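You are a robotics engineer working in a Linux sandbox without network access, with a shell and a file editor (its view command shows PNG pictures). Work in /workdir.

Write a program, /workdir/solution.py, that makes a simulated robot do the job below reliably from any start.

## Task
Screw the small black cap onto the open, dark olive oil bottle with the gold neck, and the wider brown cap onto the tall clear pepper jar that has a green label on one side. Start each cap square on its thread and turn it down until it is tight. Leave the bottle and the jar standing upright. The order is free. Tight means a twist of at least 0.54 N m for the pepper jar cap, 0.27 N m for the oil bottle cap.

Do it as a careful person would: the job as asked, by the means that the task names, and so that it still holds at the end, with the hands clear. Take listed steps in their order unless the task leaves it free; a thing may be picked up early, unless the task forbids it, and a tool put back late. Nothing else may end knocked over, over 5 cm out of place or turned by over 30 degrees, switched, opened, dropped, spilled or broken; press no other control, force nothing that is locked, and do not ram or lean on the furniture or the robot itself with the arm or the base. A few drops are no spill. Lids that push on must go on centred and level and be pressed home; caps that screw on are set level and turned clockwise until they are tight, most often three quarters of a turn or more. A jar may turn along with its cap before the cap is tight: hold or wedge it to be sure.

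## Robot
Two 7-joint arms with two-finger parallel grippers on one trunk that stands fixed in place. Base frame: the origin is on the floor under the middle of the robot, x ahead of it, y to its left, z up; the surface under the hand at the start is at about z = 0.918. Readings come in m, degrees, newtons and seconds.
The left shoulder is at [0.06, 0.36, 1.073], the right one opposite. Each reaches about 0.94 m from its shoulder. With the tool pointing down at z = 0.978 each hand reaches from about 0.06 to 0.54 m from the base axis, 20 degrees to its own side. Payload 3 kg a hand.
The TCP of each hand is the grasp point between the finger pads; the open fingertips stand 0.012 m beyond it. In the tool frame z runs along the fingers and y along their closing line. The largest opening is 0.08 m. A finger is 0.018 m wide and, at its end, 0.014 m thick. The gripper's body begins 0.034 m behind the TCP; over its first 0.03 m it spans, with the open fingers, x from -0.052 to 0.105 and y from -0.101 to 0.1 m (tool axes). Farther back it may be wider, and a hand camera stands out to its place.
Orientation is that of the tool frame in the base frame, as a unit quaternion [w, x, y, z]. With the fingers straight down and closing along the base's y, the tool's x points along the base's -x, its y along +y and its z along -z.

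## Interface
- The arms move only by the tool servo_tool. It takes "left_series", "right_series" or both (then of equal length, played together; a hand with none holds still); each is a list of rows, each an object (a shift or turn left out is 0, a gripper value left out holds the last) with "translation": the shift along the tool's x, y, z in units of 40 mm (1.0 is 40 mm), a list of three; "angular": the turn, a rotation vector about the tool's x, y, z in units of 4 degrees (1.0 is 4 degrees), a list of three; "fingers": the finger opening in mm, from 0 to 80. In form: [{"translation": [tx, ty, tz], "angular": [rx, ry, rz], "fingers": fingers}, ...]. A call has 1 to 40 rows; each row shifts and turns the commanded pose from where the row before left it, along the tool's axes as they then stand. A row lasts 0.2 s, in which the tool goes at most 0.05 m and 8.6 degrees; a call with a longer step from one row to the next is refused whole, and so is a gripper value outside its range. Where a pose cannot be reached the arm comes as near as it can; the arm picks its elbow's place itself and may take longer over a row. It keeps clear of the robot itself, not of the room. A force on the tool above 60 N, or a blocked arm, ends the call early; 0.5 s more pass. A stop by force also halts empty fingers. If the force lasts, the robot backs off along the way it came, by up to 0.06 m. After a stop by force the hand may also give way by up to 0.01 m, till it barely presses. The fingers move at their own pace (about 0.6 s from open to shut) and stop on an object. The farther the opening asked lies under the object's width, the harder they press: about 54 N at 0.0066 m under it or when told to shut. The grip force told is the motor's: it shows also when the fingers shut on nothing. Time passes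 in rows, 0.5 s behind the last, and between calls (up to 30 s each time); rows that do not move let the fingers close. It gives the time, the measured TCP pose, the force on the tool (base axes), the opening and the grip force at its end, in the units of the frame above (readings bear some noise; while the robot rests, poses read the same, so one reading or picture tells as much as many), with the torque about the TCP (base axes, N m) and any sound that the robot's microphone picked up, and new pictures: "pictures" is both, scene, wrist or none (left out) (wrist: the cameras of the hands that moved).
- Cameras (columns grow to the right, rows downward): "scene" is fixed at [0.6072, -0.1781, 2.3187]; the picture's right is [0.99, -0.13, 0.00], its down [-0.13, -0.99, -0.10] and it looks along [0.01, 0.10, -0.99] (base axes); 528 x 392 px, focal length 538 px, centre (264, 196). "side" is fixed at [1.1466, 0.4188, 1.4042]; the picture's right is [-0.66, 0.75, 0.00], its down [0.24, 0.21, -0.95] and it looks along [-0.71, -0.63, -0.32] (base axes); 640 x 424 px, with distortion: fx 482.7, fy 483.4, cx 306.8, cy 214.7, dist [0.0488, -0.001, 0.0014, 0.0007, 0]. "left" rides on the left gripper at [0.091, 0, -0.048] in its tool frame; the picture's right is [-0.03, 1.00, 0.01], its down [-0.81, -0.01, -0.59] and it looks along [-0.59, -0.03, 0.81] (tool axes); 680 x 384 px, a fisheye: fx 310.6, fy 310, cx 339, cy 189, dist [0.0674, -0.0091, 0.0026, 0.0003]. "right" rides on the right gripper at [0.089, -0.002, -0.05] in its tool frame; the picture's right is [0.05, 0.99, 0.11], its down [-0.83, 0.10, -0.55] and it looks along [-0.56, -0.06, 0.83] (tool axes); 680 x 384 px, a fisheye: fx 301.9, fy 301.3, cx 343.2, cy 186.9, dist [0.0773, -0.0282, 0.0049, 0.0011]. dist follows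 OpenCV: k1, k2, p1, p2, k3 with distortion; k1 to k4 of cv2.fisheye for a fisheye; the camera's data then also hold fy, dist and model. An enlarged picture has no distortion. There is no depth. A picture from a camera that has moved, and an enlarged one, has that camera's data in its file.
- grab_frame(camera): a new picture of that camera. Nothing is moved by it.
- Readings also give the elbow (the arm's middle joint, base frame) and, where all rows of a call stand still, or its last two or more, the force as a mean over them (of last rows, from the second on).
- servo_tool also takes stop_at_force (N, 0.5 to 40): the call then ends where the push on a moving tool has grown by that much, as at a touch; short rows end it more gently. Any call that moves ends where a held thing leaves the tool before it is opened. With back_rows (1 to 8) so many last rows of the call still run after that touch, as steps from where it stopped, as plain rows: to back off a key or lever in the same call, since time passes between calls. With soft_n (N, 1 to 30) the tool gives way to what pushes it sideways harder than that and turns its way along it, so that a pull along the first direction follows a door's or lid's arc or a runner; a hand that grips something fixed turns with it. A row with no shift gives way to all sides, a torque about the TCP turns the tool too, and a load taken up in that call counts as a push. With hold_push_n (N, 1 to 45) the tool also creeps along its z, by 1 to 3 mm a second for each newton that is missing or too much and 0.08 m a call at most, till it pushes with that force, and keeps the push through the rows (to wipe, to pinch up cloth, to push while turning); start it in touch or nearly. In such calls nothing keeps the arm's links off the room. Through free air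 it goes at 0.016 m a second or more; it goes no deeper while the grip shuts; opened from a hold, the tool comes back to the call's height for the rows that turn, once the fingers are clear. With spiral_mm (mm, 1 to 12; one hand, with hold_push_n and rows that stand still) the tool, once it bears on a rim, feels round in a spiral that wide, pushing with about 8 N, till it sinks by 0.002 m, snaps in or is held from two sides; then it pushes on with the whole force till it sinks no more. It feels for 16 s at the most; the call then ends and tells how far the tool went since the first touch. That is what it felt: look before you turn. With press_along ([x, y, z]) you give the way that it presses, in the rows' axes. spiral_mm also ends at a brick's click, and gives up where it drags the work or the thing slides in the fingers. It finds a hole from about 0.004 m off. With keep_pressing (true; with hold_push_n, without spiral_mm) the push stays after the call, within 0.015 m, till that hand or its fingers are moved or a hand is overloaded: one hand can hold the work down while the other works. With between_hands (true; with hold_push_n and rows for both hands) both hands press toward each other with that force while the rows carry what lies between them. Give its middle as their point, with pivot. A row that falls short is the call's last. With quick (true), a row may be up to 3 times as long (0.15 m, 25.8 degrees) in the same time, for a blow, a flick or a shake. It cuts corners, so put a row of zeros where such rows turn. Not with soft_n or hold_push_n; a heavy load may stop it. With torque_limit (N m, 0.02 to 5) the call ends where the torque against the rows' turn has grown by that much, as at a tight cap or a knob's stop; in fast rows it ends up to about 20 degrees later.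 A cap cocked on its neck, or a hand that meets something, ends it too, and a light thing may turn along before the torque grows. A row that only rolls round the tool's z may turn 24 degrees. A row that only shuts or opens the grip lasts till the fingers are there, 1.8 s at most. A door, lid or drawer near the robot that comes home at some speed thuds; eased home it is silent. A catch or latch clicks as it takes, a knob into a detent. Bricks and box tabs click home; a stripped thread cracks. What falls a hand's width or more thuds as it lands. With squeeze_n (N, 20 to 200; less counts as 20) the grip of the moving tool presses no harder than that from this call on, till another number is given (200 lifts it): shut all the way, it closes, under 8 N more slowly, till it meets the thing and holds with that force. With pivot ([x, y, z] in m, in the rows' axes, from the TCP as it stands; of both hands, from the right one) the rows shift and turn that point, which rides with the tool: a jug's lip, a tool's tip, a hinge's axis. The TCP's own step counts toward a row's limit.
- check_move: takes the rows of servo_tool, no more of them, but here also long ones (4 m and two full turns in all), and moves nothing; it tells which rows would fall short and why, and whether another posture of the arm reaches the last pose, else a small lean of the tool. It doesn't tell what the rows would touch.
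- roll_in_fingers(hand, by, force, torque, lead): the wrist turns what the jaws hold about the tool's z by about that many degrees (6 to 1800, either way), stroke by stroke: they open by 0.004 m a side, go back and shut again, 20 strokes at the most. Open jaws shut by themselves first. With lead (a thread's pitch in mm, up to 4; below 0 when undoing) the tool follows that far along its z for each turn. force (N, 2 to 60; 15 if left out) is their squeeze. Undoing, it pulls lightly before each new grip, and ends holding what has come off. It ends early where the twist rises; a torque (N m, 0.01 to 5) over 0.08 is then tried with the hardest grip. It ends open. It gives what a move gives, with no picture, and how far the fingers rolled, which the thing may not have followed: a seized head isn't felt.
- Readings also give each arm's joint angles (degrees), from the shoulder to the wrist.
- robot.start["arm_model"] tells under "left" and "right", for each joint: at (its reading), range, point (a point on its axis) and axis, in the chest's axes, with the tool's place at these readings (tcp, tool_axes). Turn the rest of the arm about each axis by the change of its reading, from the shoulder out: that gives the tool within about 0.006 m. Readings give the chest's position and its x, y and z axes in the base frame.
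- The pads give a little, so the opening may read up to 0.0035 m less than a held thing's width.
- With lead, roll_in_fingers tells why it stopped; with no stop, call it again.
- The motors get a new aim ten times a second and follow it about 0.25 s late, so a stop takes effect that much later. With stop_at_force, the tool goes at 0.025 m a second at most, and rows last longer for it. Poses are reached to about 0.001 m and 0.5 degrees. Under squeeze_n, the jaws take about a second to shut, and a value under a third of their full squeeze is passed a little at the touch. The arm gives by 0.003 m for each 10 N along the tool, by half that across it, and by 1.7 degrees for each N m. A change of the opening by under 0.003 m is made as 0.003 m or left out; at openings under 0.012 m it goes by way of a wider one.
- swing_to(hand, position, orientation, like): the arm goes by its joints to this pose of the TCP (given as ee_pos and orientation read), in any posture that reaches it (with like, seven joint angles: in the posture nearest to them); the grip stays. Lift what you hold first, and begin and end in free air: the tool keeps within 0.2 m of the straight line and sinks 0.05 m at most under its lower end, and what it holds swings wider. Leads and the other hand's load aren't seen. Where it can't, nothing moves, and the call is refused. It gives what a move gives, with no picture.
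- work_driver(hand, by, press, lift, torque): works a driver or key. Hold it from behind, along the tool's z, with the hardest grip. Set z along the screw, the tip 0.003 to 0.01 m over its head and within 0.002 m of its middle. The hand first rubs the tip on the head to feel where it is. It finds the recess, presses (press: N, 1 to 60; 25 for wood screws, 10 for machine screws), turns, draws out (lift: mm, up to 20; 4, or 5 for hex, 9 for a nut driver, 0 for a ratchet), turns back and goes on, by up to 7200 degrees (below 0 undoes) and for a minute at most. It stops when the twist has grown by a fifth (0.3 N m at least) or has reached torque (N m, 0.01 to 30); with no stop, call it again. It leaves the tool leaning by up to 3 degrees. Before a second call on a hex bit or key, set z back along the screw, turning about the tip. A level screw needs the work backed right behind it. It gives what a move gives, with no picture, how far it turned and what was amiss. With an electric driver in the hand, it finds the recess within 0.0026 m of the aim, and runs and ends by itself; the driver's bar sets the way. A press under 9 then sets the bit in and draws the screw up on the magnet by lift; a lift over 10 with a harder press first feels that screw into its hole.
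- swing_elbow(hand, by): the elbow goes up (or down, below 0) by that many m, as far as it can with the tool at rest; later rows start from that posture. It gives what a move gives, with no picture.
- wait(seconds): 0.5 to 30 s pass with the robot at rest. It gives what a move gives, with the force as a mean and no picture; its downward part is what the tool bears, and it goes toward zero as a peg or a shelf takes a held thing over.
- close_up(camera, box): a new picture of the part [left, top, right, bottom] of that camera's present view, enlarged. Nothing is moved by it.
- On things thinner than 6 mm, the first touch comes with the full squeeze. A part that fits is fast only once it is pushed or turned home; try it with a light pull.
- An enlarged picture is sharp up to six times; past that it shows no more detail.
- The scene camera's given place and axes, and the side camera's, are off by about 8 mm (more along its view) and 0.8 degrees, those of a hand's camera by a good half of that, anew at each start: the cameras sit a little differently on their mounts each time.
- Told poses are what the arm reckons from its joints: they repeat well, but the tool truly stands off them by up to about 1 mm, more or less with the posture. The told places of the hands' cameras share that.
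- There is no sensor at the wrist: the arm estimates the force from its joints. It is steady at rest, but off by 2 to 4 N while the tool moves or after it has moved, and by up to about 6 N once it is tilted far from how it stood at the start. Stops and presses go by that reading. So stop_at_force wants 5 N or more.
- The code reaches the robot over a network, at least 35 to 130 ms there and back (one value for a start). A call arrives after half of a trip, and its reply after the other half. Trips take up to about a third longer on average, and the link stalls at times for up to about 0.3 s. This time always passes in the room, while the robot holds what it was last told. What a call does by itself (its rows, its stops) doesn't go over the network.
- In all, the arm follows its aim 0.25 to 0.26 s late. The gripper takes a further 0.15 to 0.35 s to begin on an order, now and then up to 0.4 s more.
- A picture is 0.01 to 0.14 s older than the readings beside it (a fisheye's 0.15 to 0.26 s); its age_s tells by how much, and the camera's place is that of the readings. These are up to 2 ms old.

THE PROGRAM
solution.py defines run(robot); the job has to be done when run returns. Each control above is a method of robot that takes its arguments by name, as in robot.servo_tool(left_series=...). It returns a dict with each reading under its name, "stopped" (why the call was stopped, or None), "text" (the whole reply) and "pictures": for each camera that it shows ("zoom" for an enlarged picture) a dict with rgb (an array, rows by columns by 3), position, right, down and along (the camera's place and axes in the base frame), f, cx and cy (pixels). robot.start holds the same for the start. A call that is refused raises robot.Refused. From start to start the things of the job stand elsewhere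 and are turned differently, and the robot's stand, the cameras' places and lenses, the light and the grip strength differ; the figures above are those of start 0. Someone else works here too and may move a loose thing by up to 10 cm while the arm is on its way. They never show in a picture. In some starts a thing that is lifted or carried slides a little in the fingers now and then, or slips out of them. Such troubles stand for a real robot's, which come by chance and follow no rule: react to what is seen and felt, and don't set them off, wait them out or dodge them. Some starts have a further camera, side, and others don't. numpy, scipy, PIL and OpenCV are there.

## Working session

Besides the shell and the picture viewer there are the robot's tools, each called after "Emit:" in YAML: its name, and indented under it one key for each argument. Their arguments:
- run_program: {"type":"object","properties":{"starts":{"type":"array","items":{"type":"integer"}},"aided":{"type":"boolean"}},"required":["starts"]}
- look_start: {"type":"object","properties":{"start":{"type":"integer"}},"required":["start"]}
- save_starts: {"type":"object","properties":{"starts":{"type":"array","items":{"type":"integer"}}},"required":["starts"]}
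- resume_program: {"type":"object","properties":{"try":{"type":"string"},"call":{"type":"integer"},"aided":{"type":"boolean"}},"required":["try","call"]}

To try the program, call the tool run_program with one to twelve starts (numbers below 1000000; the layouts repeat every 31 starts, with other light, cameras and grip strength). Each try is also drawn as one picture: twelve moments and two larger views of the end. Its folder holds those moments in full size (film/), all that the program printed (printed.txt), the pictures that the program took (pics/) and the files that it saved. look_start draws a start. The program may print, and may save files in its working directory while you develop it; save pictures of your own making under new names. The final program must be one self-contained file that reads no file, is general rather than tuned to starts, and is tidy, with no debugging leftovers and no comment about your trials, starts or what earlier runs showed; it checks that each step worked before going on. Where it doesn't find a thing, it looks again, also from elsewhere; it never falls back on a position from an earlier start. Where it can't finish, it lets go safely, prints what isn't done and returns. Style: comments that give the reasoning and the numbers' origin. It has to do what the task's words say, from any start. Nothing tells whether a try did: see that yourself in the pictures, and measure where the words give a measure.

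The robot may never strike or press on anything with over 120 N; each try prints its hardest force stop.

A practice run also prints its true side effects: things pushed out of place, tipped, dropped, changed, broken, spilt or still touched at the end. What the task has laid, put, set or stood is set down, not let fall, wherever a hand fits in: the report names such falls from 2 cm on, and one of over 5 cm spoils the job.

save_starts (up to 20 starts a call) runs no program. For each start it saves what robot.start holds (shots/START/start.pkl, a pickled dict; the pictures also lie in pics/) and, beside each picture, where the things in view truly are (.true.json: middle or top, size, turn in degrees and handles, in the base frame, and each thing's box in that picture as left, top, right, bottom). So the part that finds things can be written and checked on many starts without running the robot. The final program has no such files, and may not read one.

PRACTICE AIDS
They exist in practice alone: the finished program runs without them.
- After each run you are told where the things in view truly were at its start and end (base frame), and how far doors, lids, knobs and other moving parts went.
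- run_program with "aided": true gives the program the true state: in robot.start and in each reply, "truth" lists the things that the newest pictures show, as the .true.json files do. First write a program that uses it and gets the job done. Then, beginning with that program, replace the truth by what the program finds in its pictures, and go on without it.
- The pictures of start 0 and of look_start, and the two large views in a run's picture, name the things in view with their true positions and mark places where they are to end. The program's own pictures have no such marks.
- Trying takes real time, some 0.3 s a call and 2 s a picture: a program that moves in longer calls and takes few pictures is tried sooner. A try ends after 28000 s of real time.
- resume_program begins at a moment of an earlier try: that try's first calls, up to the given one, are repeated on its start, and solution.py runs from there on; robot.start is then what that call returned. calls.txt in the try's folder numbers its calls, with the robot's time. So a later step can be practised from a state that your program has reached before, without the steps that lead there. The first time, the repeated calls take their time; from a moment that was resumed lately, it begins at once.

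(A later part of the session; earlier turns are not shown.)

```bash
cd /workdir && cat src/40_room.py src/50_plan.py
```

```text
# ---------------------------------------------------------------------------------------------
# The room.  Its surfaces are too plain for ordinary stereo, but their edges can be matched.
# ---------------------------------------------------------------------------------------------

def edge_field(view):
    """For each pixel the way (in the room) in which it gets brighter, with length 1 on an edge and
    0 off it; and rays and ways of the edge pixels alone."""
    shade = np.log(cv2.GaussianBlur(view.rgb.astype(np.float32), (0, 0), 1.0) + 30)
    gx, gy = (cv2.Sobel(shade, -1, *order) / 8 for order in ((1, 0), (0, 1)))
    channel = (gx ** 2 + gy ** 2).argmax(-1)[..., None]
    gx, gy = (np.take_along_axis(g, channel, -1) for g in (gx, gy))
    steep = np.hypot(gx, gy)[..., 0]
    rays = view.rays(vec(*np.indices(steep.shape)[::-1])).astype(np.float32)
    ways = unit(gx * np.gradient(rays, axis=1) + gy * np.gradient(rays, axis=0))
    crest = (steep / (cv2.dilate(steep, np.ones((5, 5))) + 0.006)) ** 2  # 0.006: the grain's share
    field = np.dstack([ways * crest[..., None], np.ones_like(steep)]) * view.free[..., None]
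    edges = cv2.Canny(np.int16(gx * 4000), np.int16(gy * 4000), 50, 100, L2gradient=True) * view.free > 250
    return field, rays[edges], ways[edges]


def edge_points(views):
    """Points on the room's edges: along each edge pixel's ray, the depth at which the nine nearest
    views show an edge that runs the same way."""
    fields = [edge_field(view) for view in views]
    depths = 1 / np.linspace(1 / 1.3, 1 / 0.16, 240, dtype=np.float32)  # steps of about a pixel
    found, finders = [], []
    for number, (view, (_, rays, ways)) in enumerate(zip(views, fields)):
        rays, ways = rays[::3], ways[::3]
        ray, depth = np.nonzero(abs(view.pos[2] + rays[:, 2:] * depths - 1.05) < 0.3)
        points, way = np.float32(view.pos) + rays[ray] * depths[depth, None], ways[ray]
        agree, seen = np.zeros((2, len(ray)), np.float32)
        for other in np.argsort([norm(v.pos - view.pos) for v in views])[1:10]:
            shown = sample(fields[other][0], views[other].project(points))
            agree += np.maximum(dot(shown[:, :3], way), 0) ** 2
            seen += shown[:, 3]
        score = np.zeros((len(rays), len(depths)), np.float32)
        score[ray, depth] = agree / (seen + 2)
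        best = score.argmax(1)
        rival = np.where(abs(np.arange(len(depths)) - best[:, None]) > 5, score, 0).max(1)
        sure = score.max(1) > np.maximum(0.13, rival / 0.7)
        found.append(view.pos + rays[sure] * depths[best[sure], None])
        finders += [number] * sure.sum()
    points = np.vstack(found)
    # Chance matches scatter: keep what four views put within 12 mm, and no lone specks of that.
    _, near = cKDTree(points).query(points, 24, distance_upper_bound=0.012)
    points = points[(np.diff(np.sort(np.r_[finders, -1][near]), prepend=-1) > 0).sum(1) >= 4]
    return points[cKDTree(points).query(points, [20])[0][:, 0] < 0.05]


class Room:
    """What stands on the counter, as a map of heights, and where the counter is bare."""
    CELL = 0.01
    CELLS = vec(*np.mgrid[0:130, -100:100], 0) * CELL  # all that the arms can reach

    def __init__(self, views, points, counter, things):
        self.counter, self.things = counter, things
        self.cells = self.CELLS + counter * UP
        points = points[np.min([thing.distance(points) for thing in things], 0) > 0.02]
        points = points[(points[:, 2] > counter - 0.03) & (abs(points[:, :2] - (0.72, 0)) < (0.56, 0.98)).all(1)]
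        tops = np.full(self.cells.shape[:2], -1.0)
        np.maximum.at(tops, self.cell(points), points[:, 2] - counter)
        self.heights = np.where(tops > 0.02, tops, 0)  # lower points are the counter's own edges
        levels = np.arange(62) * self.CELL
        self.gaps = ndimage.distance_transform_edt((levels > self.heights[..., None] + self.CELL / 2)
                                                   | (self.heights == 0)[..., None], self.CELL)
        # Bare counter has the colour that lies round the things, and no edge parts it from them.
        shown = np.array([sample(view.soft, view.project(self.cells)) for view in views])
        shown = np.ma.masked_where(np.repeat(shown[..., 3:] < 0.99, 3, -1), np.log(shown[..., :3] + 10))
        beside = np.min([norm(self.cells - thing.pos) for thing in things], 0) < 0.15
        beside &= ndimage.distance_transform_edt(self.heights == 0) > 3
        change = np.ma.median(shown - np.ma.median(shown[:, beside], 1)[:, None, None], 0).filled(9)
        plain = (abs(change.mean(-1)) < 0.4) & (np.ptp(change, axis=-1) < 0.14)
        patches, _ = ndimage.label(plain & (ndimage.distance_transform_edt(tops < -0.5) > 1.5))
        bare = np.isin(patches, patches[beside & (patches > 0)])
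        self.bare = ndimage.distance_transform_edt(bare, self.CELL)  # how far it goes on all round

    def cell(self, points):
        return tuple(np.round((points - self.cells[0, 0])[..., :2].T / self.CELL).astype(int))

    def distance(self, points, but=()):
        """From the points to whatever stands on the counter."""
        gaps = ndimage.map_coordinates(self.gaps, np.moveaxis(points - self.cells[0, 0], -1, 0) / self.CELL,
                                       order=1, mode="nearest")
        return np.min([gaps] + [thing.distance(points) for thing in self.things if thing not in but], 0)

    def ways(self, vessel, lift):
        """The cost of carrying the vessel to each cell with its foot that high, and a function that
        gives the way to a place.  Ways keep off what is higher, and more so off what the hand could
        strike."""
        heights = self.heights.copy()
        for thing in self.things:
            if thing is not vessel and not (thing is vessel.cap and vessel.capped):
                under = norm((self.cells - thing.pos)[..., :2]) < thing.radius
                heights[under] = np.maximum(heights[under], thing.height)
        gap = ndimage.distance_transform_edt(heights < lift - 0.008, self.CELL) - vessel.radius
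        tall = ndimage.distance_transform_edt(heights < lift + 0.18, self.CELL)
        start = self.cell(vessel.pos)
        toll = 1 + (0.025 / np.maximum(gap, 0.004)) ** 2 + (0.1 / np.maximum(tall, 0.02)) ** 2
        toll = np.where(gap < min(0.006, gap[start] - 0.002), 1e6, toll).ravel()
        number = np.arange(toll.size).reshape(gap.shape)
        steps = [step for step in itertools.product((-1, 0, 1), repeat=2) if any(step)]
        source = np.tile(number[1:-1, 1:-1].ravel(), 8)
        target = np.concatenate([np.roll(number, step, (0, 1))[1:-1, 1:-1].ravel() for step in steps])
        length = np.repeat(norm(np.array(steps)) * self.CELL, len(source) // 8)
        graph = sparse.csr_matrix((toll[target] * length, (source, target)), (toll.size,) * 2)
        cost, before = dijkstra(graph, indices=number[start], return_predecessors=True)

        def way(place):
            chain = [number[self.cell(place)]]
            while before[chain[-1]] >= 0:
                chain.append(before[chain[-1]])
            points = np.vstack([vessel.pos, self.cells.reshape(-1, 3)[chain[-2:0:-1]], place])
            middle = ndimage.gaussian_filter1d(points, 1.5, axis=0, mode="nearest")[2:-2:3]
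            return np.vstack([vessel.pos, middle, place])

        return cost.reshape(gap.shape), way


# ---------------------------------------------------------------------------------------------
# Planning.  A cost of 0 is a move with room to spare, about 5 one that barely goes.
# ---------------------------------------------------------------------------------------------

STAND_OFF = 0.08  # from here the whole thing is in the camera's view and the fingers are clear of it
CAP_RISE = 0.028  # caps come and go straight down and up: 18 mm of thread, and 10 mm of air
REST = np.array([-10.0, -38, 0, 102, 0, 104, -10])  # hand high and drawn back, on its own side
JOINT_WEIGHT = np.array([1, 1, 0.8, 0.8, 0.4, 0.4, 0.2])  # about how far each joint moves the hand
LIFTS = (0.012, 0.04, 0.07, 0.14)  # over nothing, caps, a board, food; low is best, should it slip


class Options:
    """Ways for one arm to do a step, as columns of equal length."""

    def __init__(self, **columns):
        vars(self).update(columns)

    def __len__(self):
        return len(self.cost)

    def __getitem__(self, rows):
        return Options(**{name: column[rows] for name, column in vars(self).items()})

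    def best(self, count, per_pose=1):
        """The cheapest that are possible; only a few for each pose, so that they differ."""
        order = np.lexsort((self.cost, self.pose))
        rank = np.arange(len(order)) - np.searchsorted(self.pose[order], self.pose[order])
        kept = self[order[(rank < per_pose) & np.isfinite(self.cost[order])]]
        return kept[np.argsort(kept.cost)[:count]]


def pinch(share):
    """The cost of having only that share of a comfortable margin; under a seventh it is no go."""
    return np.where(share > 1 / 7, 1 / np.clip(share, 1 / 7, 1) - 1, np.inf)


def apart(one, other):
    """The least gap between two bodies of spheres; the first may be a batch."""
    gaps = cdist(one[0].reshape(-1, 3), other[0]) - other[1]
    return (gaps.min(1).reshape(one[0].shape[:-1]) - one[1]).min(-1)


def cheapest(entries):
    return min(entries, key=lambda entry: entry[0], default=(np.inf, None))


class Planner:
    def __init__(self, room):
        self.room = room

    def leeway(self, hand, q, gap, but=()):
        """The least clearance, as a share of 25 mm for the hand and of 50 mm for the arm."""
        centres, radii = body(hand, q, gap)
        over_counter = centres[..., 2] - self.room.counter + 0.005
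        over_counter[..., :FINGER_SPHERES] += 0.02  # fingers have to come down to the caps
        gaps = np.minimum(self.room.distance(centres, but), over_counter) - radii
        of_hand = FINGER_SPHERES + len(HAND_SPHERES)
        upper_arm = norm(centres[..., :of_hand, None, :] - centres[..., None, [-4, -3], :]).min(-1) - 0.07
        stand = centres[..., :of_hand, 0] - 0.14  # the arms' feet reach this far forward
        own = (np.minimum(upper_arm, stand) - radii[:of_hand]).min(-1)
        return np.minimum(np.minimum(gaps[..., :of_hand].min(-1), own) / 0.025, gaps[..., of_hand:].min(-1) / 0.05)

    def trace(self, hand, q, poses, gap, but):
        """Postures along a straight-line move through the poses, and the worst cost up to each."""
        path, costs = [], []
        for tcp, tool in poses:
            before, (q, miss) = q, follow(hand, q, tcp, tool)
            cost = pinch(self.leeway(hand, q, gap, but)) + pinch(slack(q) / 20)
            smooth = (miss < 0.001) & (abs(q - before).max(-1) < 35)  # more: it is near a singularity
            path.append(q)
            costs.append(np.where(smooth, cost, np.inf))
        return np.stack(path, 1), np.maximum.accumulate(np.stack(costs, 1), 1)

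    def grasps(self, hand, things, grips, yaws, pitches, gap, rise=0.0):
        """Ways to close on things[0], each with the posture at its stand-off (entry)."""
        grip, yaw, pitch, flip = (a.ravel() for a in np.meshgrid(range(len(grips)), yaws, pitches, (1, -1)))
        height, short, width = np.array(grips, float)[grip].T
        tool = tool_axes(yaw, pitch, flip)
        offset = height[:, None] * UP - short[:, None] * heading(yaw)
        spheres = (things[0].pos + offset)[:, None] + HAND_SPHERES[:, :3] @ np.swapaxes(tool, 1, 2)
        fits = np.all([(thing.distance(spheres) > HAND_SPHERES[:, 3]).all(1) for thing in things], 0)
        fits &= (self.room.distance(spheres, things) > HAND_SPHERES[:, 3]).all(1)
        found = Options(hand=np.full(len(yaw), hand), pose=np.arange(len(yaw)), yaw=yaw, pitch=pitch, flip=flip,
                        tool=tool, offset=offset, width=width, rise=np.full(len(yaw), rise),
                        away=rise * UP - (STAND_OFF - rise) * tool[..., 2])[fits]
        index, q = postures(hand, things[0].pos + found.offset, found.tool)
        found = found[index]
        crossing = np.maximum(links(hand, q)[2] @ (0, MIRROR[hand][1], 0) + 0.1, 0)  # of the wrist
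        found.q, found.cost = q, 2 * crossing + norm((q - REST) * JOINT_WEIGHT) / 250
        found.cost = found.cost + pinch(self.leeway(hand, q, gap, things)) + pinch(slack(q) / 20)
        found = found.best(500, per_pose=4)
        tcp = things[0].pos + found.offset
        path, costs = self.trace(hand, found.q, [(tcp + share * found.away, found.tool) for share in (0.4, 1)],
                                 gap, things)
        found.entry, found.cost = path[:, -1], found.cost + costs[:, -1] / 2
        return found.best(500, per_pose=4)

    def cap_grasps(self, hand, things):
        """The TCP goes 17 mm above the cap's lower edge, which keeps the fingertips 2 to 5 mm higher
        than that edge.  Leaning grasps reach farther but hold less of the cap."""
        found = self.grasps(hand, things, [(0.017, 0, 2 * things[0].radius)], np.arange(0, 360, 15.0),
                            (90, 80, 70, 60, 50), things[0].opening, CAP_RISE)
        found.cost = found.cost + (90 - found.pitch) / 30
        return found

    def vessel_grasps(self, hand, vessel, grips, pitches):
        yaws = vessel.yaw + np.arange(0, 360, 90) if vessel.square else np.arange(0, 360, 15.0)
        return self.grasps(hand, vessel.parts(), grips, yaws, pitches, 0.08)

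    def capping(self, vessel):
        """Cost, and the pick and the seat; they lean alike, so that the cap stays level."""
        pairs = []
        for hand in HANDS:
            picks = self.cap_grasps(hand, [vessel.cap])
            with vessel.imagined(vessel.pos, vessel.yaw, capped=True):
                seats = self.cap_grasps(hand, [vessel.cap, vessel])
            total = np.where((picks.pitch * picks.flip)[:, None] == seats.pitch * seats.flip,
                             picks.cost[:, None] + seats.cost, np.inf)
            if total.size:
                pick, seat = np.unravel_index(total.argmin(), total.shape)
                pairs.append((total.min(), (picks[pick], seats[seat])))
        return cheapest(pairs)

    def placing(self, things):
        """Cost and the pose in which the hand that has the cap things[0] brings it, level, to its pos."""
        held = things[0].grasp
        found = self.cap_grasps(held.hand, things)
        return cheapest((grasp.cost, grasp) for grasp in found[found.pitch * found.flip == held.pitch * held.flip])

    def laying(self, cap):
        """Move the held cap's pos to the nearest free spot that it can be laid at; gives the pose."""
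        room = self.room
        free = np.minimum(room.bare, room.distance(room.cells, [cap]) - 0.04) > cap.radius + 0.02
        rating = np.where(free, norm(room.cells - cap.pos), np.inf)
        while rating.min() < 0.5:
            cap.pos = room.cells.reshape(-1, 3)[rating.argmin()]
            cost, grasp = self.placing([cap])
            if cost < 4:
                return grasp
            rating[norm(room.cells - cap.pos) < 0.06] = np.inf
        raise Trouble(f"no room to lay the {cap.name} down")

    def strokes(self, hand, vessel):
        """Grasps on the seated cap, each with the stroke (in steps of 20 degrees) that pays best."""
        things = [vessel.cap, vessel]
        found = self.cap_grasps(hand, things).best(300, per_pose=2)
        turns = np.arange(20.0, 121, 20)
        poses = [(vessel.cap.pos + found.offset, tool_axes(found.yaw - turn, found.pitch, found.flip))
                 for turn in turns]
        found.path, costs = self.trace(hand, found.q, poses, vessel.cap.opening, things)
        costs = costs + 60 / turns
        found.stroke, found.cost = turns[costs.argmin(1)], found.cost + costs.min(1)
        return found.best(60)

    def tightening(self, vessel):
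        """Cost, and the hold and the strokes that go together without the arms meeting."""
        pairs = []
        for hand in HANDS:
            holds = self.vessel_grasps(hand, vessel, vessel.body_grips, (5, 15, 25)).best(30)
            turns = self.strokes(OTHER[hand], vessel) if len(holds) else []
            if not len(turns):
                continue
            swept = body(OTHER[hand], np.hstack([turns.entry[:, None], turns.q[:, None], turns.path]),
                         vessel.cap.opening)
            used = np.arange(-1, turns.path.shape[1] + 1) * 20 <= turns.stroke[:, None]
            for hold in holds:
                if hold.cost + turns.cost[0] < cheapest(pairs)[0]:
                    gaps = np.where(used, apart(swept, body(hand, hold.q)), 1).min(1)
                    total = hold.cost + turns.cost + pinch(gaps / 0.03)
                    pairs.append((total.min(), (hold, turns[total.argmin()])))
        return cheapest(pairs)

    def work(self, vessel, to_beat=np.inf):
        """The cost of what is left to do on the vessel where it stands."""
        cost = 0 if vessel.capped else self.capping(vessel)[0]
        with vessel.imagined(vessel.pos, vessel.yaw, capped=True):
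            return cost if vessel.tight or cost >= to_beat else cost + self.tightening(vessel)[0]

    def lifts(self, vessel):
        """Grasps to carry the vessel by; hung from its neck it keeps itself upright."""
        found = {hand: self.vessel_grasps(hand, vessel, vessel.lifting_grips(), (90, 75, 60, 45, 30, 15, 5))
                 for hand in HANDS}
        for grasps in found.values():
            grasps.cost = grasps.cost + 2 * (grasps.offset[:, 2] < 0.16)
        return {hand: grasps.best(200, per_pose=3) for hand, grasps in found.items() if len(grasps)}

    def carrying(self, vessel, lifts, way, lift, yaws):
        """Cost, and the grasp that takes the vessel along the way and leaves it at one of those
        yaws; with none given, it turns about as the arm does."""
        best = []
        for hand, found in lifts.items():
            swing = np.diff(bearing(way[[0, -1]] - SHOULDER * MIRROR[hand]))
            turns = wrap(np.subtract(yaws, vessel.yaw) if yaws else swing + (0, -40, 40))
            found = found[np.tile(np.arange(len(found)), len(turns))]
            found.turn = np.repeat(turns, len(found) // len(turns))
            poses = carried(found, way, lift)
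            end, tool = poses[-1][0] - lift * UP, poses[-1][1]
            poses += [(end - back * tool[..., 2], tool) for back in (0, 0.4 * STAND_OFF, STAND_OFF)]
            path, costs = self.trace(hand, found.q, poses, 0.08, vessel.parts())
            found.exit, total = path[:, -1], found.cost / 2 + costs[:, -1] + abs(found.turn) / 200
            best.append((total.min(), found[total.argmin()]))
        return cheapest(best)

    def moving(self, vessel, wish, to_beat=np.inf):
        """Cost (with the work there) and the carry to one of the free cells that `wish` rates lowest."""
        room, lifts, best, work = self.room, self.lifts(vessel), (to_beat, None), {}
        free = np.minimum(room.bare + 0.01, room.distance(room.cells, vessel.parts())) > vessel.radius + 0.02
        for lift in LIFTS if lifts else ():
            toll, way = room.ways(vessel, lift)
            rating = np.where(free & (toll < 1000), wish + toll, np.inf)
            for _ in range(8):
                cell = np.unravel_index(rating.argmin(), rating.shape)
                place = room.cells[cell]
                fixed = 4 + 30 * lift + toll[cell] / 2  # 4 for the risk of any carrying, there and back
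                if rating[cell] == np.inf or fixed + 2 > best[0]:
                    break
                rating[norm(room.cells - place) < 0.07] = np.inf
                for turn in (0, -30, 30) if vessel.square else (0,):
                    if (cell, turn) not in work:
                        with vessel.imagined(place, vessel.yaw + turn, vessel.capped):
                            work[cell, turn] = self.work(vessel, best[0] - fixed - 1)
                    if fixed + work[cell, turn] < best[0]:
                        yaws = [vessel.yaw + turn] if vessel.square else None
                        cost, grasp = self.carrying(vessel, lifts, way(place), lift, yaws)
                        best = cheapest([best, (fixed + work[cell, turn] + cost, (grasp, way(place), lift))])
                if best[0] < fixed + 4:  # no other spot could be much better
                    return best
        return best

    def fetching(self, vessel):
        """Cost of finishing the vessel, and the carry to a better spot (None: it can stay)."""
        here = self.work(vessel)
        if here < 7:
            return here, None
        # One hand has to point down there (0.72 m at most), the other sideways (0.9 m); the palms
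        # need 0.15 m all round, and so does the hand that fetches the cap.
        cells = self.room.cells
        near, far = np.sort([norm((cells - SHOULDER * MIRROR[hand])[..., :2]) for hand in HANDS], 0)
        lacks = [near - 0.66, far - 0.8, 0.45 - cells[..., 0], 0.13 - norm(cells - vessel.cap.pos),
                 0.19 - self.room.distance(cells + 0.17 * UP, vessel.parts())]
        return self.moving(vessel, 20 * np.maximum(lacks, 0).sum(0), here)

    def parking(self, vessel, other):
        """Cost and the carry that takes a finished vessel well out of the other one's way."""
        cells = self.room.cells
        lacks = [0.35 - norm(cells - place) for place in (other.pos, other.cap.pos)]
        return self.moving(vessel, 20 * np.maximum(lacks, 0).sum(0))

    def returning(self, vessel):
        """Cost and the carry home.  That is the tight end, so the carry is planned from there and
        turned round; up to 15 mm more room is taken there, which is well within the 5 cm allowed."""
        (place, yaw), now, now_yaw, best = vessel.home, vessel.pos, vessel.yaw, []
        places = place + np.vstack([(0, 0, 0), 0.015 * heading(np.arange(0, 360, 30.0))])
        gaps = self.room.distance(places + 0.03 * UP, vessel.parts()) - vessel.radius
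        for place in (places[np.minimum(gaps, 0.03).argmax()], place, place + 0.02 * unit(now - place)):
            with vessel.imagined(place, yaw, vessel.capped):
                lifts = self.lifts(vessel)
                for lift in LIFTS:
                    toll, way = self.room.ways(vessel, lift)
                    fixed = 30 * lift + toll[self.room.cell(now)] / 2
                    if fixed < min(500, cheapest(best)[0]):
                        cost, grasp = self.carrying(vessel, lifts, way(now), lift, [now_yaw])
                        best.append((fixed + cost, (grasp, way(now)[::-1], lift)))
            if cheapest(best)[0] < 3:
                break
        cost, carry = cheapest(best)
        if cost < np.inf:
            grasp = carry[0]
            grasp.yaw, grasp.turn, grasp.entry = grasp.yaw + grasp.turn, -grasp.turn, grasp.exit
            grasp.offset, grasp.away = (turned(v, UP, -grasp.turn) for v in (grasp.offset, grasp.away))
            grasp.tool = tool_axes(grasp.yaw, grasp.pitch, grasp.flip)
        return cost, carry

    def route(self, hand, start, goal, gap, other, held):
        """Postures between which the arm can swing straight (in its joints) from start to goal:
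        the cheapest chain through random postures, with steps checked only when they are wanted."""
        def cost(q):
            share = np.minimum(self.leeway(hand, q, gap, held), apart(body(hand, q, gap), other) / 0.03)
            for cap in held:
                share = np.minimum(share, (self.room.distance(tool_pose(hand, q)[0], held) - cap.radius) / 0.025)
            return pinch(share) + np.maximum(2 - share, 0)

        random = np.random.default_rng(0)
        for spread in (15, 35, 25):
            mix = random.dirichlet((0.5, 0.5, 0.5), 1500) @ np.array([start, goal, REST])
            nodes = np.clip(mix + random.normal(0, spread, mix.shape) * random.random((1500, 1)), LOW + 8, HIGH - 8)
            nodes = np.vstack([start, goal, nodes[cost(nodes) < 1][:150]])
            length = cdist(nodes * JOINT_WEIGHT, nodes * JOINT_WEIGHT)
            weights, checked = 10 + 1.6 * length, set()  # a guess, until the step is checked
            for _ in range(600):
                total, before = dijkstra(weights, indices=0, return_predecessors=True)
                if total[1] == np.inf:
                    break
                chain = [1]
                while chain[0]:
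                    chain.insert(0, before[chain[0]])
                fresh = set(zip(chain, chain[1:])) - checked
                if not fresh:
                    return nodes[chain]
                for a, b in fresh:
                    between = np.linspace(nodes[a], nodes[b], 4 + int(length[a, b] / 1.2))[1:-1]
                    weights[a, b] = weights[b, a] = 10 + length[a, b] * (1 + 3 * cost(between).mean())
                    checked |= {(a, b), (b, a)}
        raise Trouble(f"no clear way for the {hand} arm")


def carried(grasp, way, lift):
    """Poses of a hand that raises what it grasps and takes it along the way, turning it evenly."""
    count = max(len(way), 2 + int(np.max(abs(grasp.turn)) / 12))
    poses = []
    for share in np.linspace(0, 1, count):
        place = interp1d(np.linspace(0, 1, len(way)), way, axis=0)(share) + lift * UP
        poses.append((place + turned(grasp.offset, UP, share * grasp.turn),
                      tool_axes(grasp.yaw + share * grasp.turn, grasp.pitch, grasp.flip)))
    return poses
```

```bash
cd /workdir && cat src/60_rig.py src/70_job.py
```

```text
# ---------------------------------------------------------------------------------------------
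# The robot
# ---------------------------------------------------------------------------------------------

class Rig:
    """The robot's controls in terms of poses in the room, with its latest readings."""

    def __init__(self, robot):
        self.robot, self.now = robot, dict(robot.start)
        self.mounts = {hand: np.zeros(6) for hand in HANDS}

    def call(self, control, **arguments):
        try:
            self.now.update(getattr(self.robot, control)(**arguments))
        except self.robot.Refused as refusal:
            raise Trouble(f"{control} was refused: {refusal}") from refusal
        return self.now["stopped"]

    def read(self, hand, name):
        return np.array(self.now[f"{hand}_{name}"], float)

    def pose(self, hand):
        return self.read(hand, "ee_pos"), Rotation.from_quat(np.roll(self.read(hand, "orientation"), -1)).as_matrix()

    def body(self, hand):
        return body(hand, self.read(hand, "joint angles"), self.read(hand, "finger_gap"))

    def twist(self, hand, axis):
        """The torque on the hand about the upright through the point `axis`."""
        lever = self.read(hand, "ee_pos") - axis
        return (self.read(hand, "torque") + np.cross(lever, self.read(hand, "ft_force")))[2]

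    def view(self, hand, arms):
        """The hand's newest picture, without the parts that those arms cover."""
        view = View(self.now["pictures"][hand], hand, self.pose(hand))
        view.remount(self.mounts[hand])
        for arm in arms:
            view.hide(*self.body(arm))
        return view

    def fresh_view(self, hand):
        self.call("wait", seconds=0.5)  # a picture is up to 0.26 s old: it must be of the arm at rest
        self.call("grab_frame", camera=hand)
        return self.view(hand, [hand])

    @staticmethod
    def rows(start, end, count):
        """servo_tool's rows (40 mm and 4 degrees a unit, in tool axes) for one straight move."""
        turn = Rotation.from_matrix(start[1].T @ end[1]).as_rotvec() / count
        return [{"translation": ((end[0] - start[0]) @ start[1] @ Rotation.from_rotvec(k * turn).as_matrix()
                                 / count / 0.04).tolist(),
                 "angular": (np.degrees(turn) / 4).tolist()} for k in range(count)]

    def move(self, hand, *poses, step=0.015, turn=6.0, **stops):
        """Go straight through the poses, by so much a row; tells whether one of `stops` ended it."""
        rows = []
        for start, end in zip((self.pose(hand),) + poses, poses):
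            angle = np.degrees(Rotation.from_matrix(start[1].T @ end[1]).magnitude())
            rows += self.rows(start, end, 1 + int(max(norm(end[0] - start[0]) / step, angle / turn)))
        for first in range(0, len(rows), 40):
            if self.call("servo_tool", **{f"{hand}_series": rows[first:first + 40]}, **stops):
                if stops:
                    return True
                raise Trouble(f"the {hand} arm was stopped: {self.now['stopped']}")
        if norm(self.pose(hand)[0] - poses[-1][0]) > 0.01:
            raise Trouble(f"the {hand} arm fell short")
        return False

    def settle(self, hand, pose):
        """A move ends up to 1 mm off; small ones after it take that out."""
        for _ in range(3):
            if norm(self.pose(hand)[0] - pose[0]) > 0.0005:
                self.move(hand, pose, step=0.005)

    def shift(self, hand, by, **options):
        tcp, tool = self.pose(hand)
        return self.move(hand, (tcp + by, tool), **options)

    def swing(self, hand, route):
        """In legs short enough that swing_to has no need to leave the straight way in the joints."""
        for start, end in zip(route, route[1:]):
            for q in np.linspace(start, end, 2 + int(norm((end - start) * JOINT_WEIGHT) / 35))[1:]:
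                tcp, tool = tool_pose(hand, q)
                if self.call("swing_to", hand=hand, position=tcp.tolist(), like=q.tolist(),
                             orientation=np.roll(Rotation.from_matrix(tool).as_quat(), 1).tolist()):
                    raise Trouble(f"the {hand} arm was stopped: {self.now['stopped']}")

    def fingers(self, hand, opening):
        self.call("servo_tool", **{f"{hand}_series": [{"fingers": 1000 * opening}]})

    def holds(self, hand, width):
        """The pads give 3.5 mm, and the jar's two widths are 4 mm either side of their mean."""
        return abs(self.read(hand, "finger_gap") - width) < 0.008 and self.read(hand, "gripper_force") > 10


# ---------------------------------------------------------------------------------------------
# The job
# ---------------------------------------------------------------------------------------------

# The left hand's survey (x, y, z, yaw, pitch): all above the hands' starting height, and with
# enough turning to show how the camera sits.  The right hand takes the mirror images in an order
# that keeps the hands 0.4 m apart.
STATIONS = np.array([(0.30, 0.46, 1.42, -25, 78), (0.30, 0.27, 1.50, -15, 88), (0.30, 0.08, 1.42, 0, 75),
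                     (0.43, 0.04, 1.40, 35, 85), (0.56, 0.17, 1.37, 10, 85), (0.44, 0.25, 1.47, -35, 86),
                     (0.62, 0.32, 1.37, -55, 80), (0.47, 0.46, 1.40, -30, 95), (0.55, 0.50, 1.46, -20, 60),
                     (0.52, 0.20, 1.48, 15, 60)])
RIGHT_ORDER = [2, 1, 0, 7, 6, 5, 4, 3, 9, 8]
ELSEWHERE = np.array([0.02, 0.1, 0, 25, -5])  # added to the stations when a thing was not found
COUNTER = 0.918  # the data sheet's rough height, only to start the fits from
# The share of an outline that has to lie on edges.  A true fit has 0.55 to 0.95, a chance one up
# to 0.25 in a whole survey and up to 0.45 in a single picture.
SEEN_IN_SURVEY, SEEN = 0.35, 0.5
PATIENCE = 4  # failures after which a vessel is given up


class Job:
    def __init__(self, robot):
        self.rig = Rig(robot)
        self.vessels = [Bottle(), Jar()]
        self.caps = [vessel.cap for vessel in self.vessels]
        self.planner = None
        self.current = None  # the vessel that is being worked on
        self.away = []  # vessels that have to go back, the last first
        self.engaged = {}  # grasp and opening of each hand that is nearer to a thing than its stand-off

    # ----- Seeing

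    def tour(self, stations):
        """Both hands' pictures from all stations."""
        rig, views = self.rig, []
        tours = {"left": stations, "right": stations[RIGHT_ORDER] * (1, -1, 1, -1, 1)}
        for hand in HANDS:
            rig.shift(hand, np.array([-0.05, 0, 1.4 - rig.pose(hand)[0][2]]), step=0.03)
            if not self.held(hand):
                rig.fingers(hand, 0.08)
        for number in range(len(stations)):
            series = {f"{hand}_series": rig.rows(rig.pose(hand), (tour[number, :3], tool_axes(*tour[number, 3:])), 12)
                      + [{}] for hand, tour in tours.items()}
            if rig.call("servo_tool", pictures="wrist", **series):
                raise Trouble(f"the survey was stopped: {rig.now['stopped']}")
            views += [rig.view(hand, HANDS) for hand in HANDS]
        return views

    def survey(self, stations):
        """Find the things, and map the rest."""
        views = self.tour(stations)
        self.rig.mounts.update({hand: mount for hand, mount in calibrate(views).items() if not self.held(hand)})
        points = edge_points(views)
        found = {}
        for vessel in self.vessels:
            cap = vessel.cap
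            found[vessel] = vessel.locate(views, seeds_for(vessel, points, COUNTER), 0.01)
            if not vessel.tight and cap.grasp is None:
                loose = cap.locate(views, seeds_for(cap, points, COUNTER), 0.01)
                on_top = cap.fit(views, found[vessel][0] + vessel.cap_offset(), 0, 0.003)
                vessel.capped = on_top[2] > max(loose[2], SEEN)
                if not vessel.capped:
                    found[cap] = loose
        for thing, (_, _, share) in list(found.items()):
            if share < SEEN_IN_SURVEY:
                print(f"The {thing.name} is not to be seen standing on the counter.")
                thing.pos = None
                del found[thing]
        if not found:
            raise Trouble("none of the things is to be seen")
        counter = np.median([pos[2] for pos, _, _ in found.values()])
        for thing, (pos, yaw, _) in found.items():
            self.note(thing, *thing.fit(views, np.r_[pos[:2], counter], yaw, 1e-5)[:2])
        things = [thing for thing in self.vessels + self.caps if thing.pos is not None]
        self.planner = Planner(Room(views, points, counter, things))

    def note(self, thing, pos, yaw):
        """A vessel belongs where it was first seen, or where someone else has put it since."""
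        if thing.pos is None or norm(pos - thing.pos) > 0.02:
            thing.doubts = 0
            if thing not in self.away:
                thing.home = pos, yaw
        thing.put(pos, yaw)

    def look(self, hand, thing, view=None):
        """Measure the thing afresh.  Trouble if it has been moved, since the plan then is stale; but
        once a survey has found it unmoved after that, a poorer picture will do."""
        pos, yaw, share = thing.fit([view or self.rig.fresh_view(hand)], thing.pos, thing.yaw, 1e-5)
        if share < SEEN - 0.1 * thing.doubts or norm(pos - thing.pos) > 0.012:
            thing.doubts += 1
            raise Trouble(f"the {thing.name} is not where it should be")
        self.note(thing, pos, yaw)

    def look_past(self, hand, vessel):
        """Measure how the cap hangs in the hand, and the vessel beyond it; tells if that has stayed.
        One picture for both, so that the camera's errors cancel."""
        rig, cap = self.rig, vessel.cap
        view, (tcp, tool) = rig.fresh_view(hand), rig.pose(hand)
        pos, _, share = cap.fit([view], tcp + tool @ cap.hangs, 0, 0.0003)
        if not rig.holds(hand, cap.grasp.width):
            raise Trouble(f"the {cap.name} slipped out of the fingers")
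        cap.hangs = (pos - tcp) @ tool
        view.hide(pos[None] + cap.height / 2 * UP, np.array([np.hypot(cap.radius, cap.height / 2)]))
        try:
            self.look(hand, vessel, view)
        except Trouble:  # a search 10 cm round saves a survey with the cap in the hand
            pos, yaw, share = vessel.locate([view], vessel.pos + 0.035 * GRID, 1e-5)
            if share < SEEN + 0.1:
                raise
            self.note(vessel, pos, yaw)
            return False
        return True

    # ----- Coming and going

    def held(self, hand):
        return [cap for cap in self.caps if cap.grasp is not None and cap.grasp.hand == hand]

    def go(self, hand, q):
        rig = self.rig
        start, gap = rig.read(hand, "joint angles"), rig.read(hand, "finger_gap")
        if abs(start - q).max() > 4 or norm(tool_pose(hand, q)[0] - rig.pose(hand)[0]) > 0.008:
            rig.swing(hand, self.planner.route(hand, start, q, gap, rig.body(OTHER[hand]), self.held(hand)))

    def take(self, thing, grasp, opening):
        """Look from the stand-off and again from just outside the thing, then close on it."""
        rig, hand = self.rig, str(grasp.hand)
        if OTHER[hand] not in self.engaged:
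            self.go(OTHER[hand], REST)
        rig.fingers(hand, opening)
        self.go(hand, grasp.entry)
        self.look(hand, thing)
        self.engaged[hand] = grasp, opening
        outside = grasp.rise * UP if grasp.rise else 0.6 * grasp.away
        rig.move(hand, (thing.pos + grasp.offset + outside, grasp.tool))
        self.look(hand, thing)
        tcp = thing.pos + grasp.offset
        if rig.move(hand, (tcp + outside, grasp.tool), (tcp, grasp.tool), step=0.005, stop_at_force=10):
            if norm(rig.pose(hand)[0] - tcp) > 0.004:
                raise Trouble(f"the fingers met something on their way to the {thing.name}")
        rig.fingers(hand, 0)
        if not rig.holds(hand, grasp.width):
            raise Trouble(f"the fingers did not close on the {thing.name}")
        return hand

    def leave(self, hand):
        """Go back to the stand-off the way the hand came; it opens first, unless it carries a cap."""
        grasp, opening = self.engaged.pop(hand)
        if not self.held(hand):
            self.rig.fingers(hand, opening)
        tcp, tool = self.rig.pose(hand)
        above = tcp + grasp.rise * UP
        self.rig.move(hand, (above, tool), (above - (STAND_OFF - grasp.rise) * tool[:, 2], tool), step=0.012)

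    def set_down(self, hand, height):
        """Lower what the hand holds until it bears; it may have slid in the fingers."""
        return self.rig.shift(hand, -(height + 0.004) * UP, step=0.002, stop_at_force=6)

    # ----- The steps

    def carry(self, vessel, grasp, way, lift):
        rig = self.rig
        hand = self.take(vessel, grasp, 0.08)
        way = way + np.linspace(1, 0, len(way))[:, None] * (vessel.pos - way[0])
        poses = carried(grasp, way, lift)
        if vessel not in self.away:
            self.away.append(vessel)
        try:
            rig.move(hand, poses[0], step=0.006)
            rig.move(hand, *poses[1:], step=0.012, turn=4)
        except Trouble:
            if rig.holds(hand, grasp.width):  # back to where it stood
                reached = np.argmin([norm(tcp - rig.pose(hand)[0]) for tcp, _ in poses])
                rig.move(hand, *poses[:max(reached, 1)][::-1], step=0.012, turn=4)
            raise
        finally:
            if rig.holds(hand, grasp.width):
                self.set_down(hand, rig.pose(hand)[0][2] - grasp.offset[2] - vessel.pos[2])
        vessel.put(way[-1], vessel.yaw + grasp.turn)
        self.leave(hand)
        self.look(hand, vessel)

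    def put_back(self, vessel):
        if norm(vessel.pos - vessel.home[0]) > 0.025 or abs(wrap(vessel.yaw - vessel.home[1])) > 20:
            cost, carry = self.planner.returning(vessel)
            if cost == np.inf:
                raise Trouble(f"no way back for the {vessel.name}")
            self.carry(vessel, *carry)
        self.away.remove(vessel)

    def pick_up(self, vessel):
        cap, (pick, _) = vessel.cap, self.planner.capping(vessel)[1]
        hand = self.take(cap, pick, cap.opening)
        tcp, tool = self.rig.pose(hand)
        cap.grasp, cap.hangs = pick, (cap.pos - tcp) @ tool * (1, 0, 1)  # the fingers centre it
        self.leave(hand)

    def lay_down(self, cap):
        grasp, hand = self.planner.laying(cap), str(cap.grasp.hand)
        self.go(hand, grasp.entry)
        self.engaged[hand] = grasp, cap.opening
        self.rig.move(hand, (cap.pos + CAP_RISE * UP - grasp.tool @ cap.hangs, grasp.tool))
        self.set_down(hand, CAP_RISE)
        cap.grasp = None
        self.leave(hand)

    def seat(self, vessel):
        """Lower the held cap, level, until it sits on the thread."""
        rig, cap = self.rig, vessel.cap
        hand, depth = str(cap.grasp.hand), vessel.height - vessel.seat
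        with vessel.imagined(vessel.pos, vessel.yaw, capped=True):
            cost, seat = self.planner.placing([cap, vessel])
        if cost == np.inf:
            return self.lay_down(cap)

        def pose(aside):
            return vessel.pos + vessel.cap_offset() + aside - seat.tool @ cap.hangs, seat.tool

        self.go(hand, seat.entry)
        if not self.look_past(hand, vessel):
            return None
        self.engaged[hand] = seat, cap.opening
        rig.move(hand, pose(CAP_RISE * UP))
        if not self.look_past(hand, vessel):
            return self.leave(hand)
        # The cap has 1.5 mm of play; if it lands on the rim instead, feel round in steps of 2 mm.
        for aside in np.vstack([(0, 0, 0)] + [0.002 * n * heading(np.arange(0, 360, 60 / n)) for n in (1, 2)]):
            rig.settle(hand, pose(aside + (depth + 0.003) * UP))
            self.set_down(hand, depth + 0.003)
            if rig.pose(hand)[0][2] - pose(aside)[0][2] < depth / 2:
                break
            rig.shift(hand, 0.004 * UP)
        else:
            self.leave(hand)
            self.lay_down(cap)
            raise Trouble(f"the {cap.name} did not go over the neck")
        cap.grasp, vessel.capped = None, True
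        vessel.put(vessel.pos, vessel.yaw)
        self.leave(hand)
        return self.look(hand, cap)

    def tighten(self, vessel):
        """Hold the vessel, run its cap down in strokes, and pull it tight with a fresh grip."""
        rig, cap = self.rig, vessel.cap
        hold, turn = self.planner.tightening(vessel)[1]
        holder = self.take(vessel, hold, 0.08)
        hand = self.take(cap, turn, cap.opening)
        start, total, snug = rig.pose(hand)[0], 0.0, False

        def pose(angle):
            return start - LEAD * min(total + angle, THREAD) * UP, tool_axes(turn.yaw - angle, turn.pitch, turn.flip)

        def load():
            return (rig.twist(hand, cap.pos) - rig.twist(holder, cap.pos)) / 2

        for _ in range(6 + int(2 * THREAD / turn.stroke)):
            idle, stopped = load(), False
            if snug:  # plain rows, since a stop slackens both arms; each adds about 0.17 N m
                for _ in range(12):
                    tcp, tool = rig.pose(hand)
                    rig.move(hand, (tcp, turned(tool.T, UP, -1.2).T))
                    if load() - idle > 2 * vessel.twist:
                        break
            else:  # slowly where the thread may end: a stop takes 0.25 s
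                brisk = np.clip(THREAD - 50 - total, 0, turn.stroke)
                if brisk > 0:
                    stopped = rig.move(hand, pose(brisk), torque_limit=0.4)
                if brisk < turn.stroke and not stopped:
                    stopped = rig.move(hand, pose(turn.stroke), turn=1.5, torque_limit=vessel.twist + 0.1)
            total += wrap(turn.yaw + 90 * turn.flip - bearing(rig.pose(hand)[1][:, 1]))
            # What the torque drops by as the fingers open is free of the readings' offsets.
            twist = load()
            rig.fingers(hand, cap.opening)
            twist -= load()
            print(f"stroke: total {total:.0f} twist {twist:.2f} stopped {stopped} snug {snug}")
            if snug and twist > vessel.twist + 0.12:  # three times the noise
                break
            snug = stopped or twist > vessel.twist
            rig.move(hand, pose(0), turn=8)
            rig.fingers(hand, 0)
        else:
            raise Trouble(f"the {cap.name} does not get tight")
        self.leave(hand)
        self.leave(holder)
        vessel.tight = True
        self.look(hand, vessel)
        print(f"The {cap.name} is tight on the {vessel.name}: {twist:.2f} N m after {total:.0f} degrees.")

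    # ----- Their order

    def choose(self, todo):
        """Cost, carry (or None) and vessel of the easiest way to get on."""
        planner = self.planner
        costs = {vessel: planner.work(vessel) for vessel in todo}
        begun = [vessel for vessel in todo if (vessel.capped or vessel in self.away) and costs[vessel] < np.inf]
        vessel = min(begun or todo, key=costs.get)
        if begun or costs[vessel] < 7:
            return costs[vessel], None, vessel
        cost, carry, vessel = cheapest((*planner.fetching(vessel), vessel) for vessel in todo)
        for other in self.vessels:
            if cost == np.inf and other is not vessel and other.pos is not None and other not in self.away:
                return (*planner.parking(other, vessel), other)
        return cost, carry, vessel

    def step(self):
        """Do the next thing; tells whether there was any."""
        standing = [vessel for vessel in self.vessels if vessel.pos is not None]
        todo = [vessel for vessel in standing
                if not vessel.tight and vessel.cap.pos is not None and vessel.failures < PATIENCE]
        waiting = [vessel for vessel in self.away if vessel in standing and vessel not in todo]
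        for self.current in self.vessels:
            if self.current.cap.grasp is not None:
                self.seat(self.current) if self.current in todo else self.lay_down(self.current.cap)
                return True
        if todo:
            cost, carry, self.current = self.choose(todo)
            if cost == np.inf:
                raise Trouble(f"no way to get both hands to the {self.current.name}")
            if carry:
                self.carry(self.current, *carry)
            elif self.current.capped:
                self.tighten(self.current)
            else:
                self.pick_up(self.current)
        elif waiting:
            self.put_back(waiting[-1])
        return bool(todo or waiting)

    def withdraw(self):
        """Get both hands clear, as far as that goes."""
        for cap in self.caps:
            if cap.grasp is not None and not self.rig.holds(cap.grasp.hand, cap.grasp.width):
                cap.grasp = None
        for hand in reversed(list(self.engaged)):
            with suppress(Trouble):
                self.leave(hand)
        for hand in sorted(HANDS, key=lambda hand: -self.rig.pose(hand)[0][2]) if self.planner else ():
            with suppress(Trouble):
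                self.go(hand, REST)

    def left_to_do(self):
        return ([f"the {vessel.cap.name} is not tight on the {vessel.name}" for vessel in self.vessels
                 if not vessel.tight] + [f"the {vessel.name} is not back in its place" for vessel in self.away])


def run(robot):
    job, elsewhere = Job(robot), False
    for _ in range(2 * PATIENCE):
        try:
            job.current = None
            job.survey(STATIONS + elsewhere * ELSEWHERE)
            for _ in range(20):  # twice what the job takes
                if not job.step():
                    break
        except Trouble as trouble:
            print(f"Looking again, since {trouble}.")
            if job.current:
                job.current.failures += 1
        job.withdraw()
        if not job.left_to_do():
            return
        elsewhere = not elsewhere and any(thing.pos is None for thing in job.vessels + job.caps)
    for cap in job.held("left") + job.held("right"):
        with suppress(Trouble):
            job.lay_down(cap)
    job.withdraw()
    print("Not done:", "; ".join(job.left_to_do()))
```

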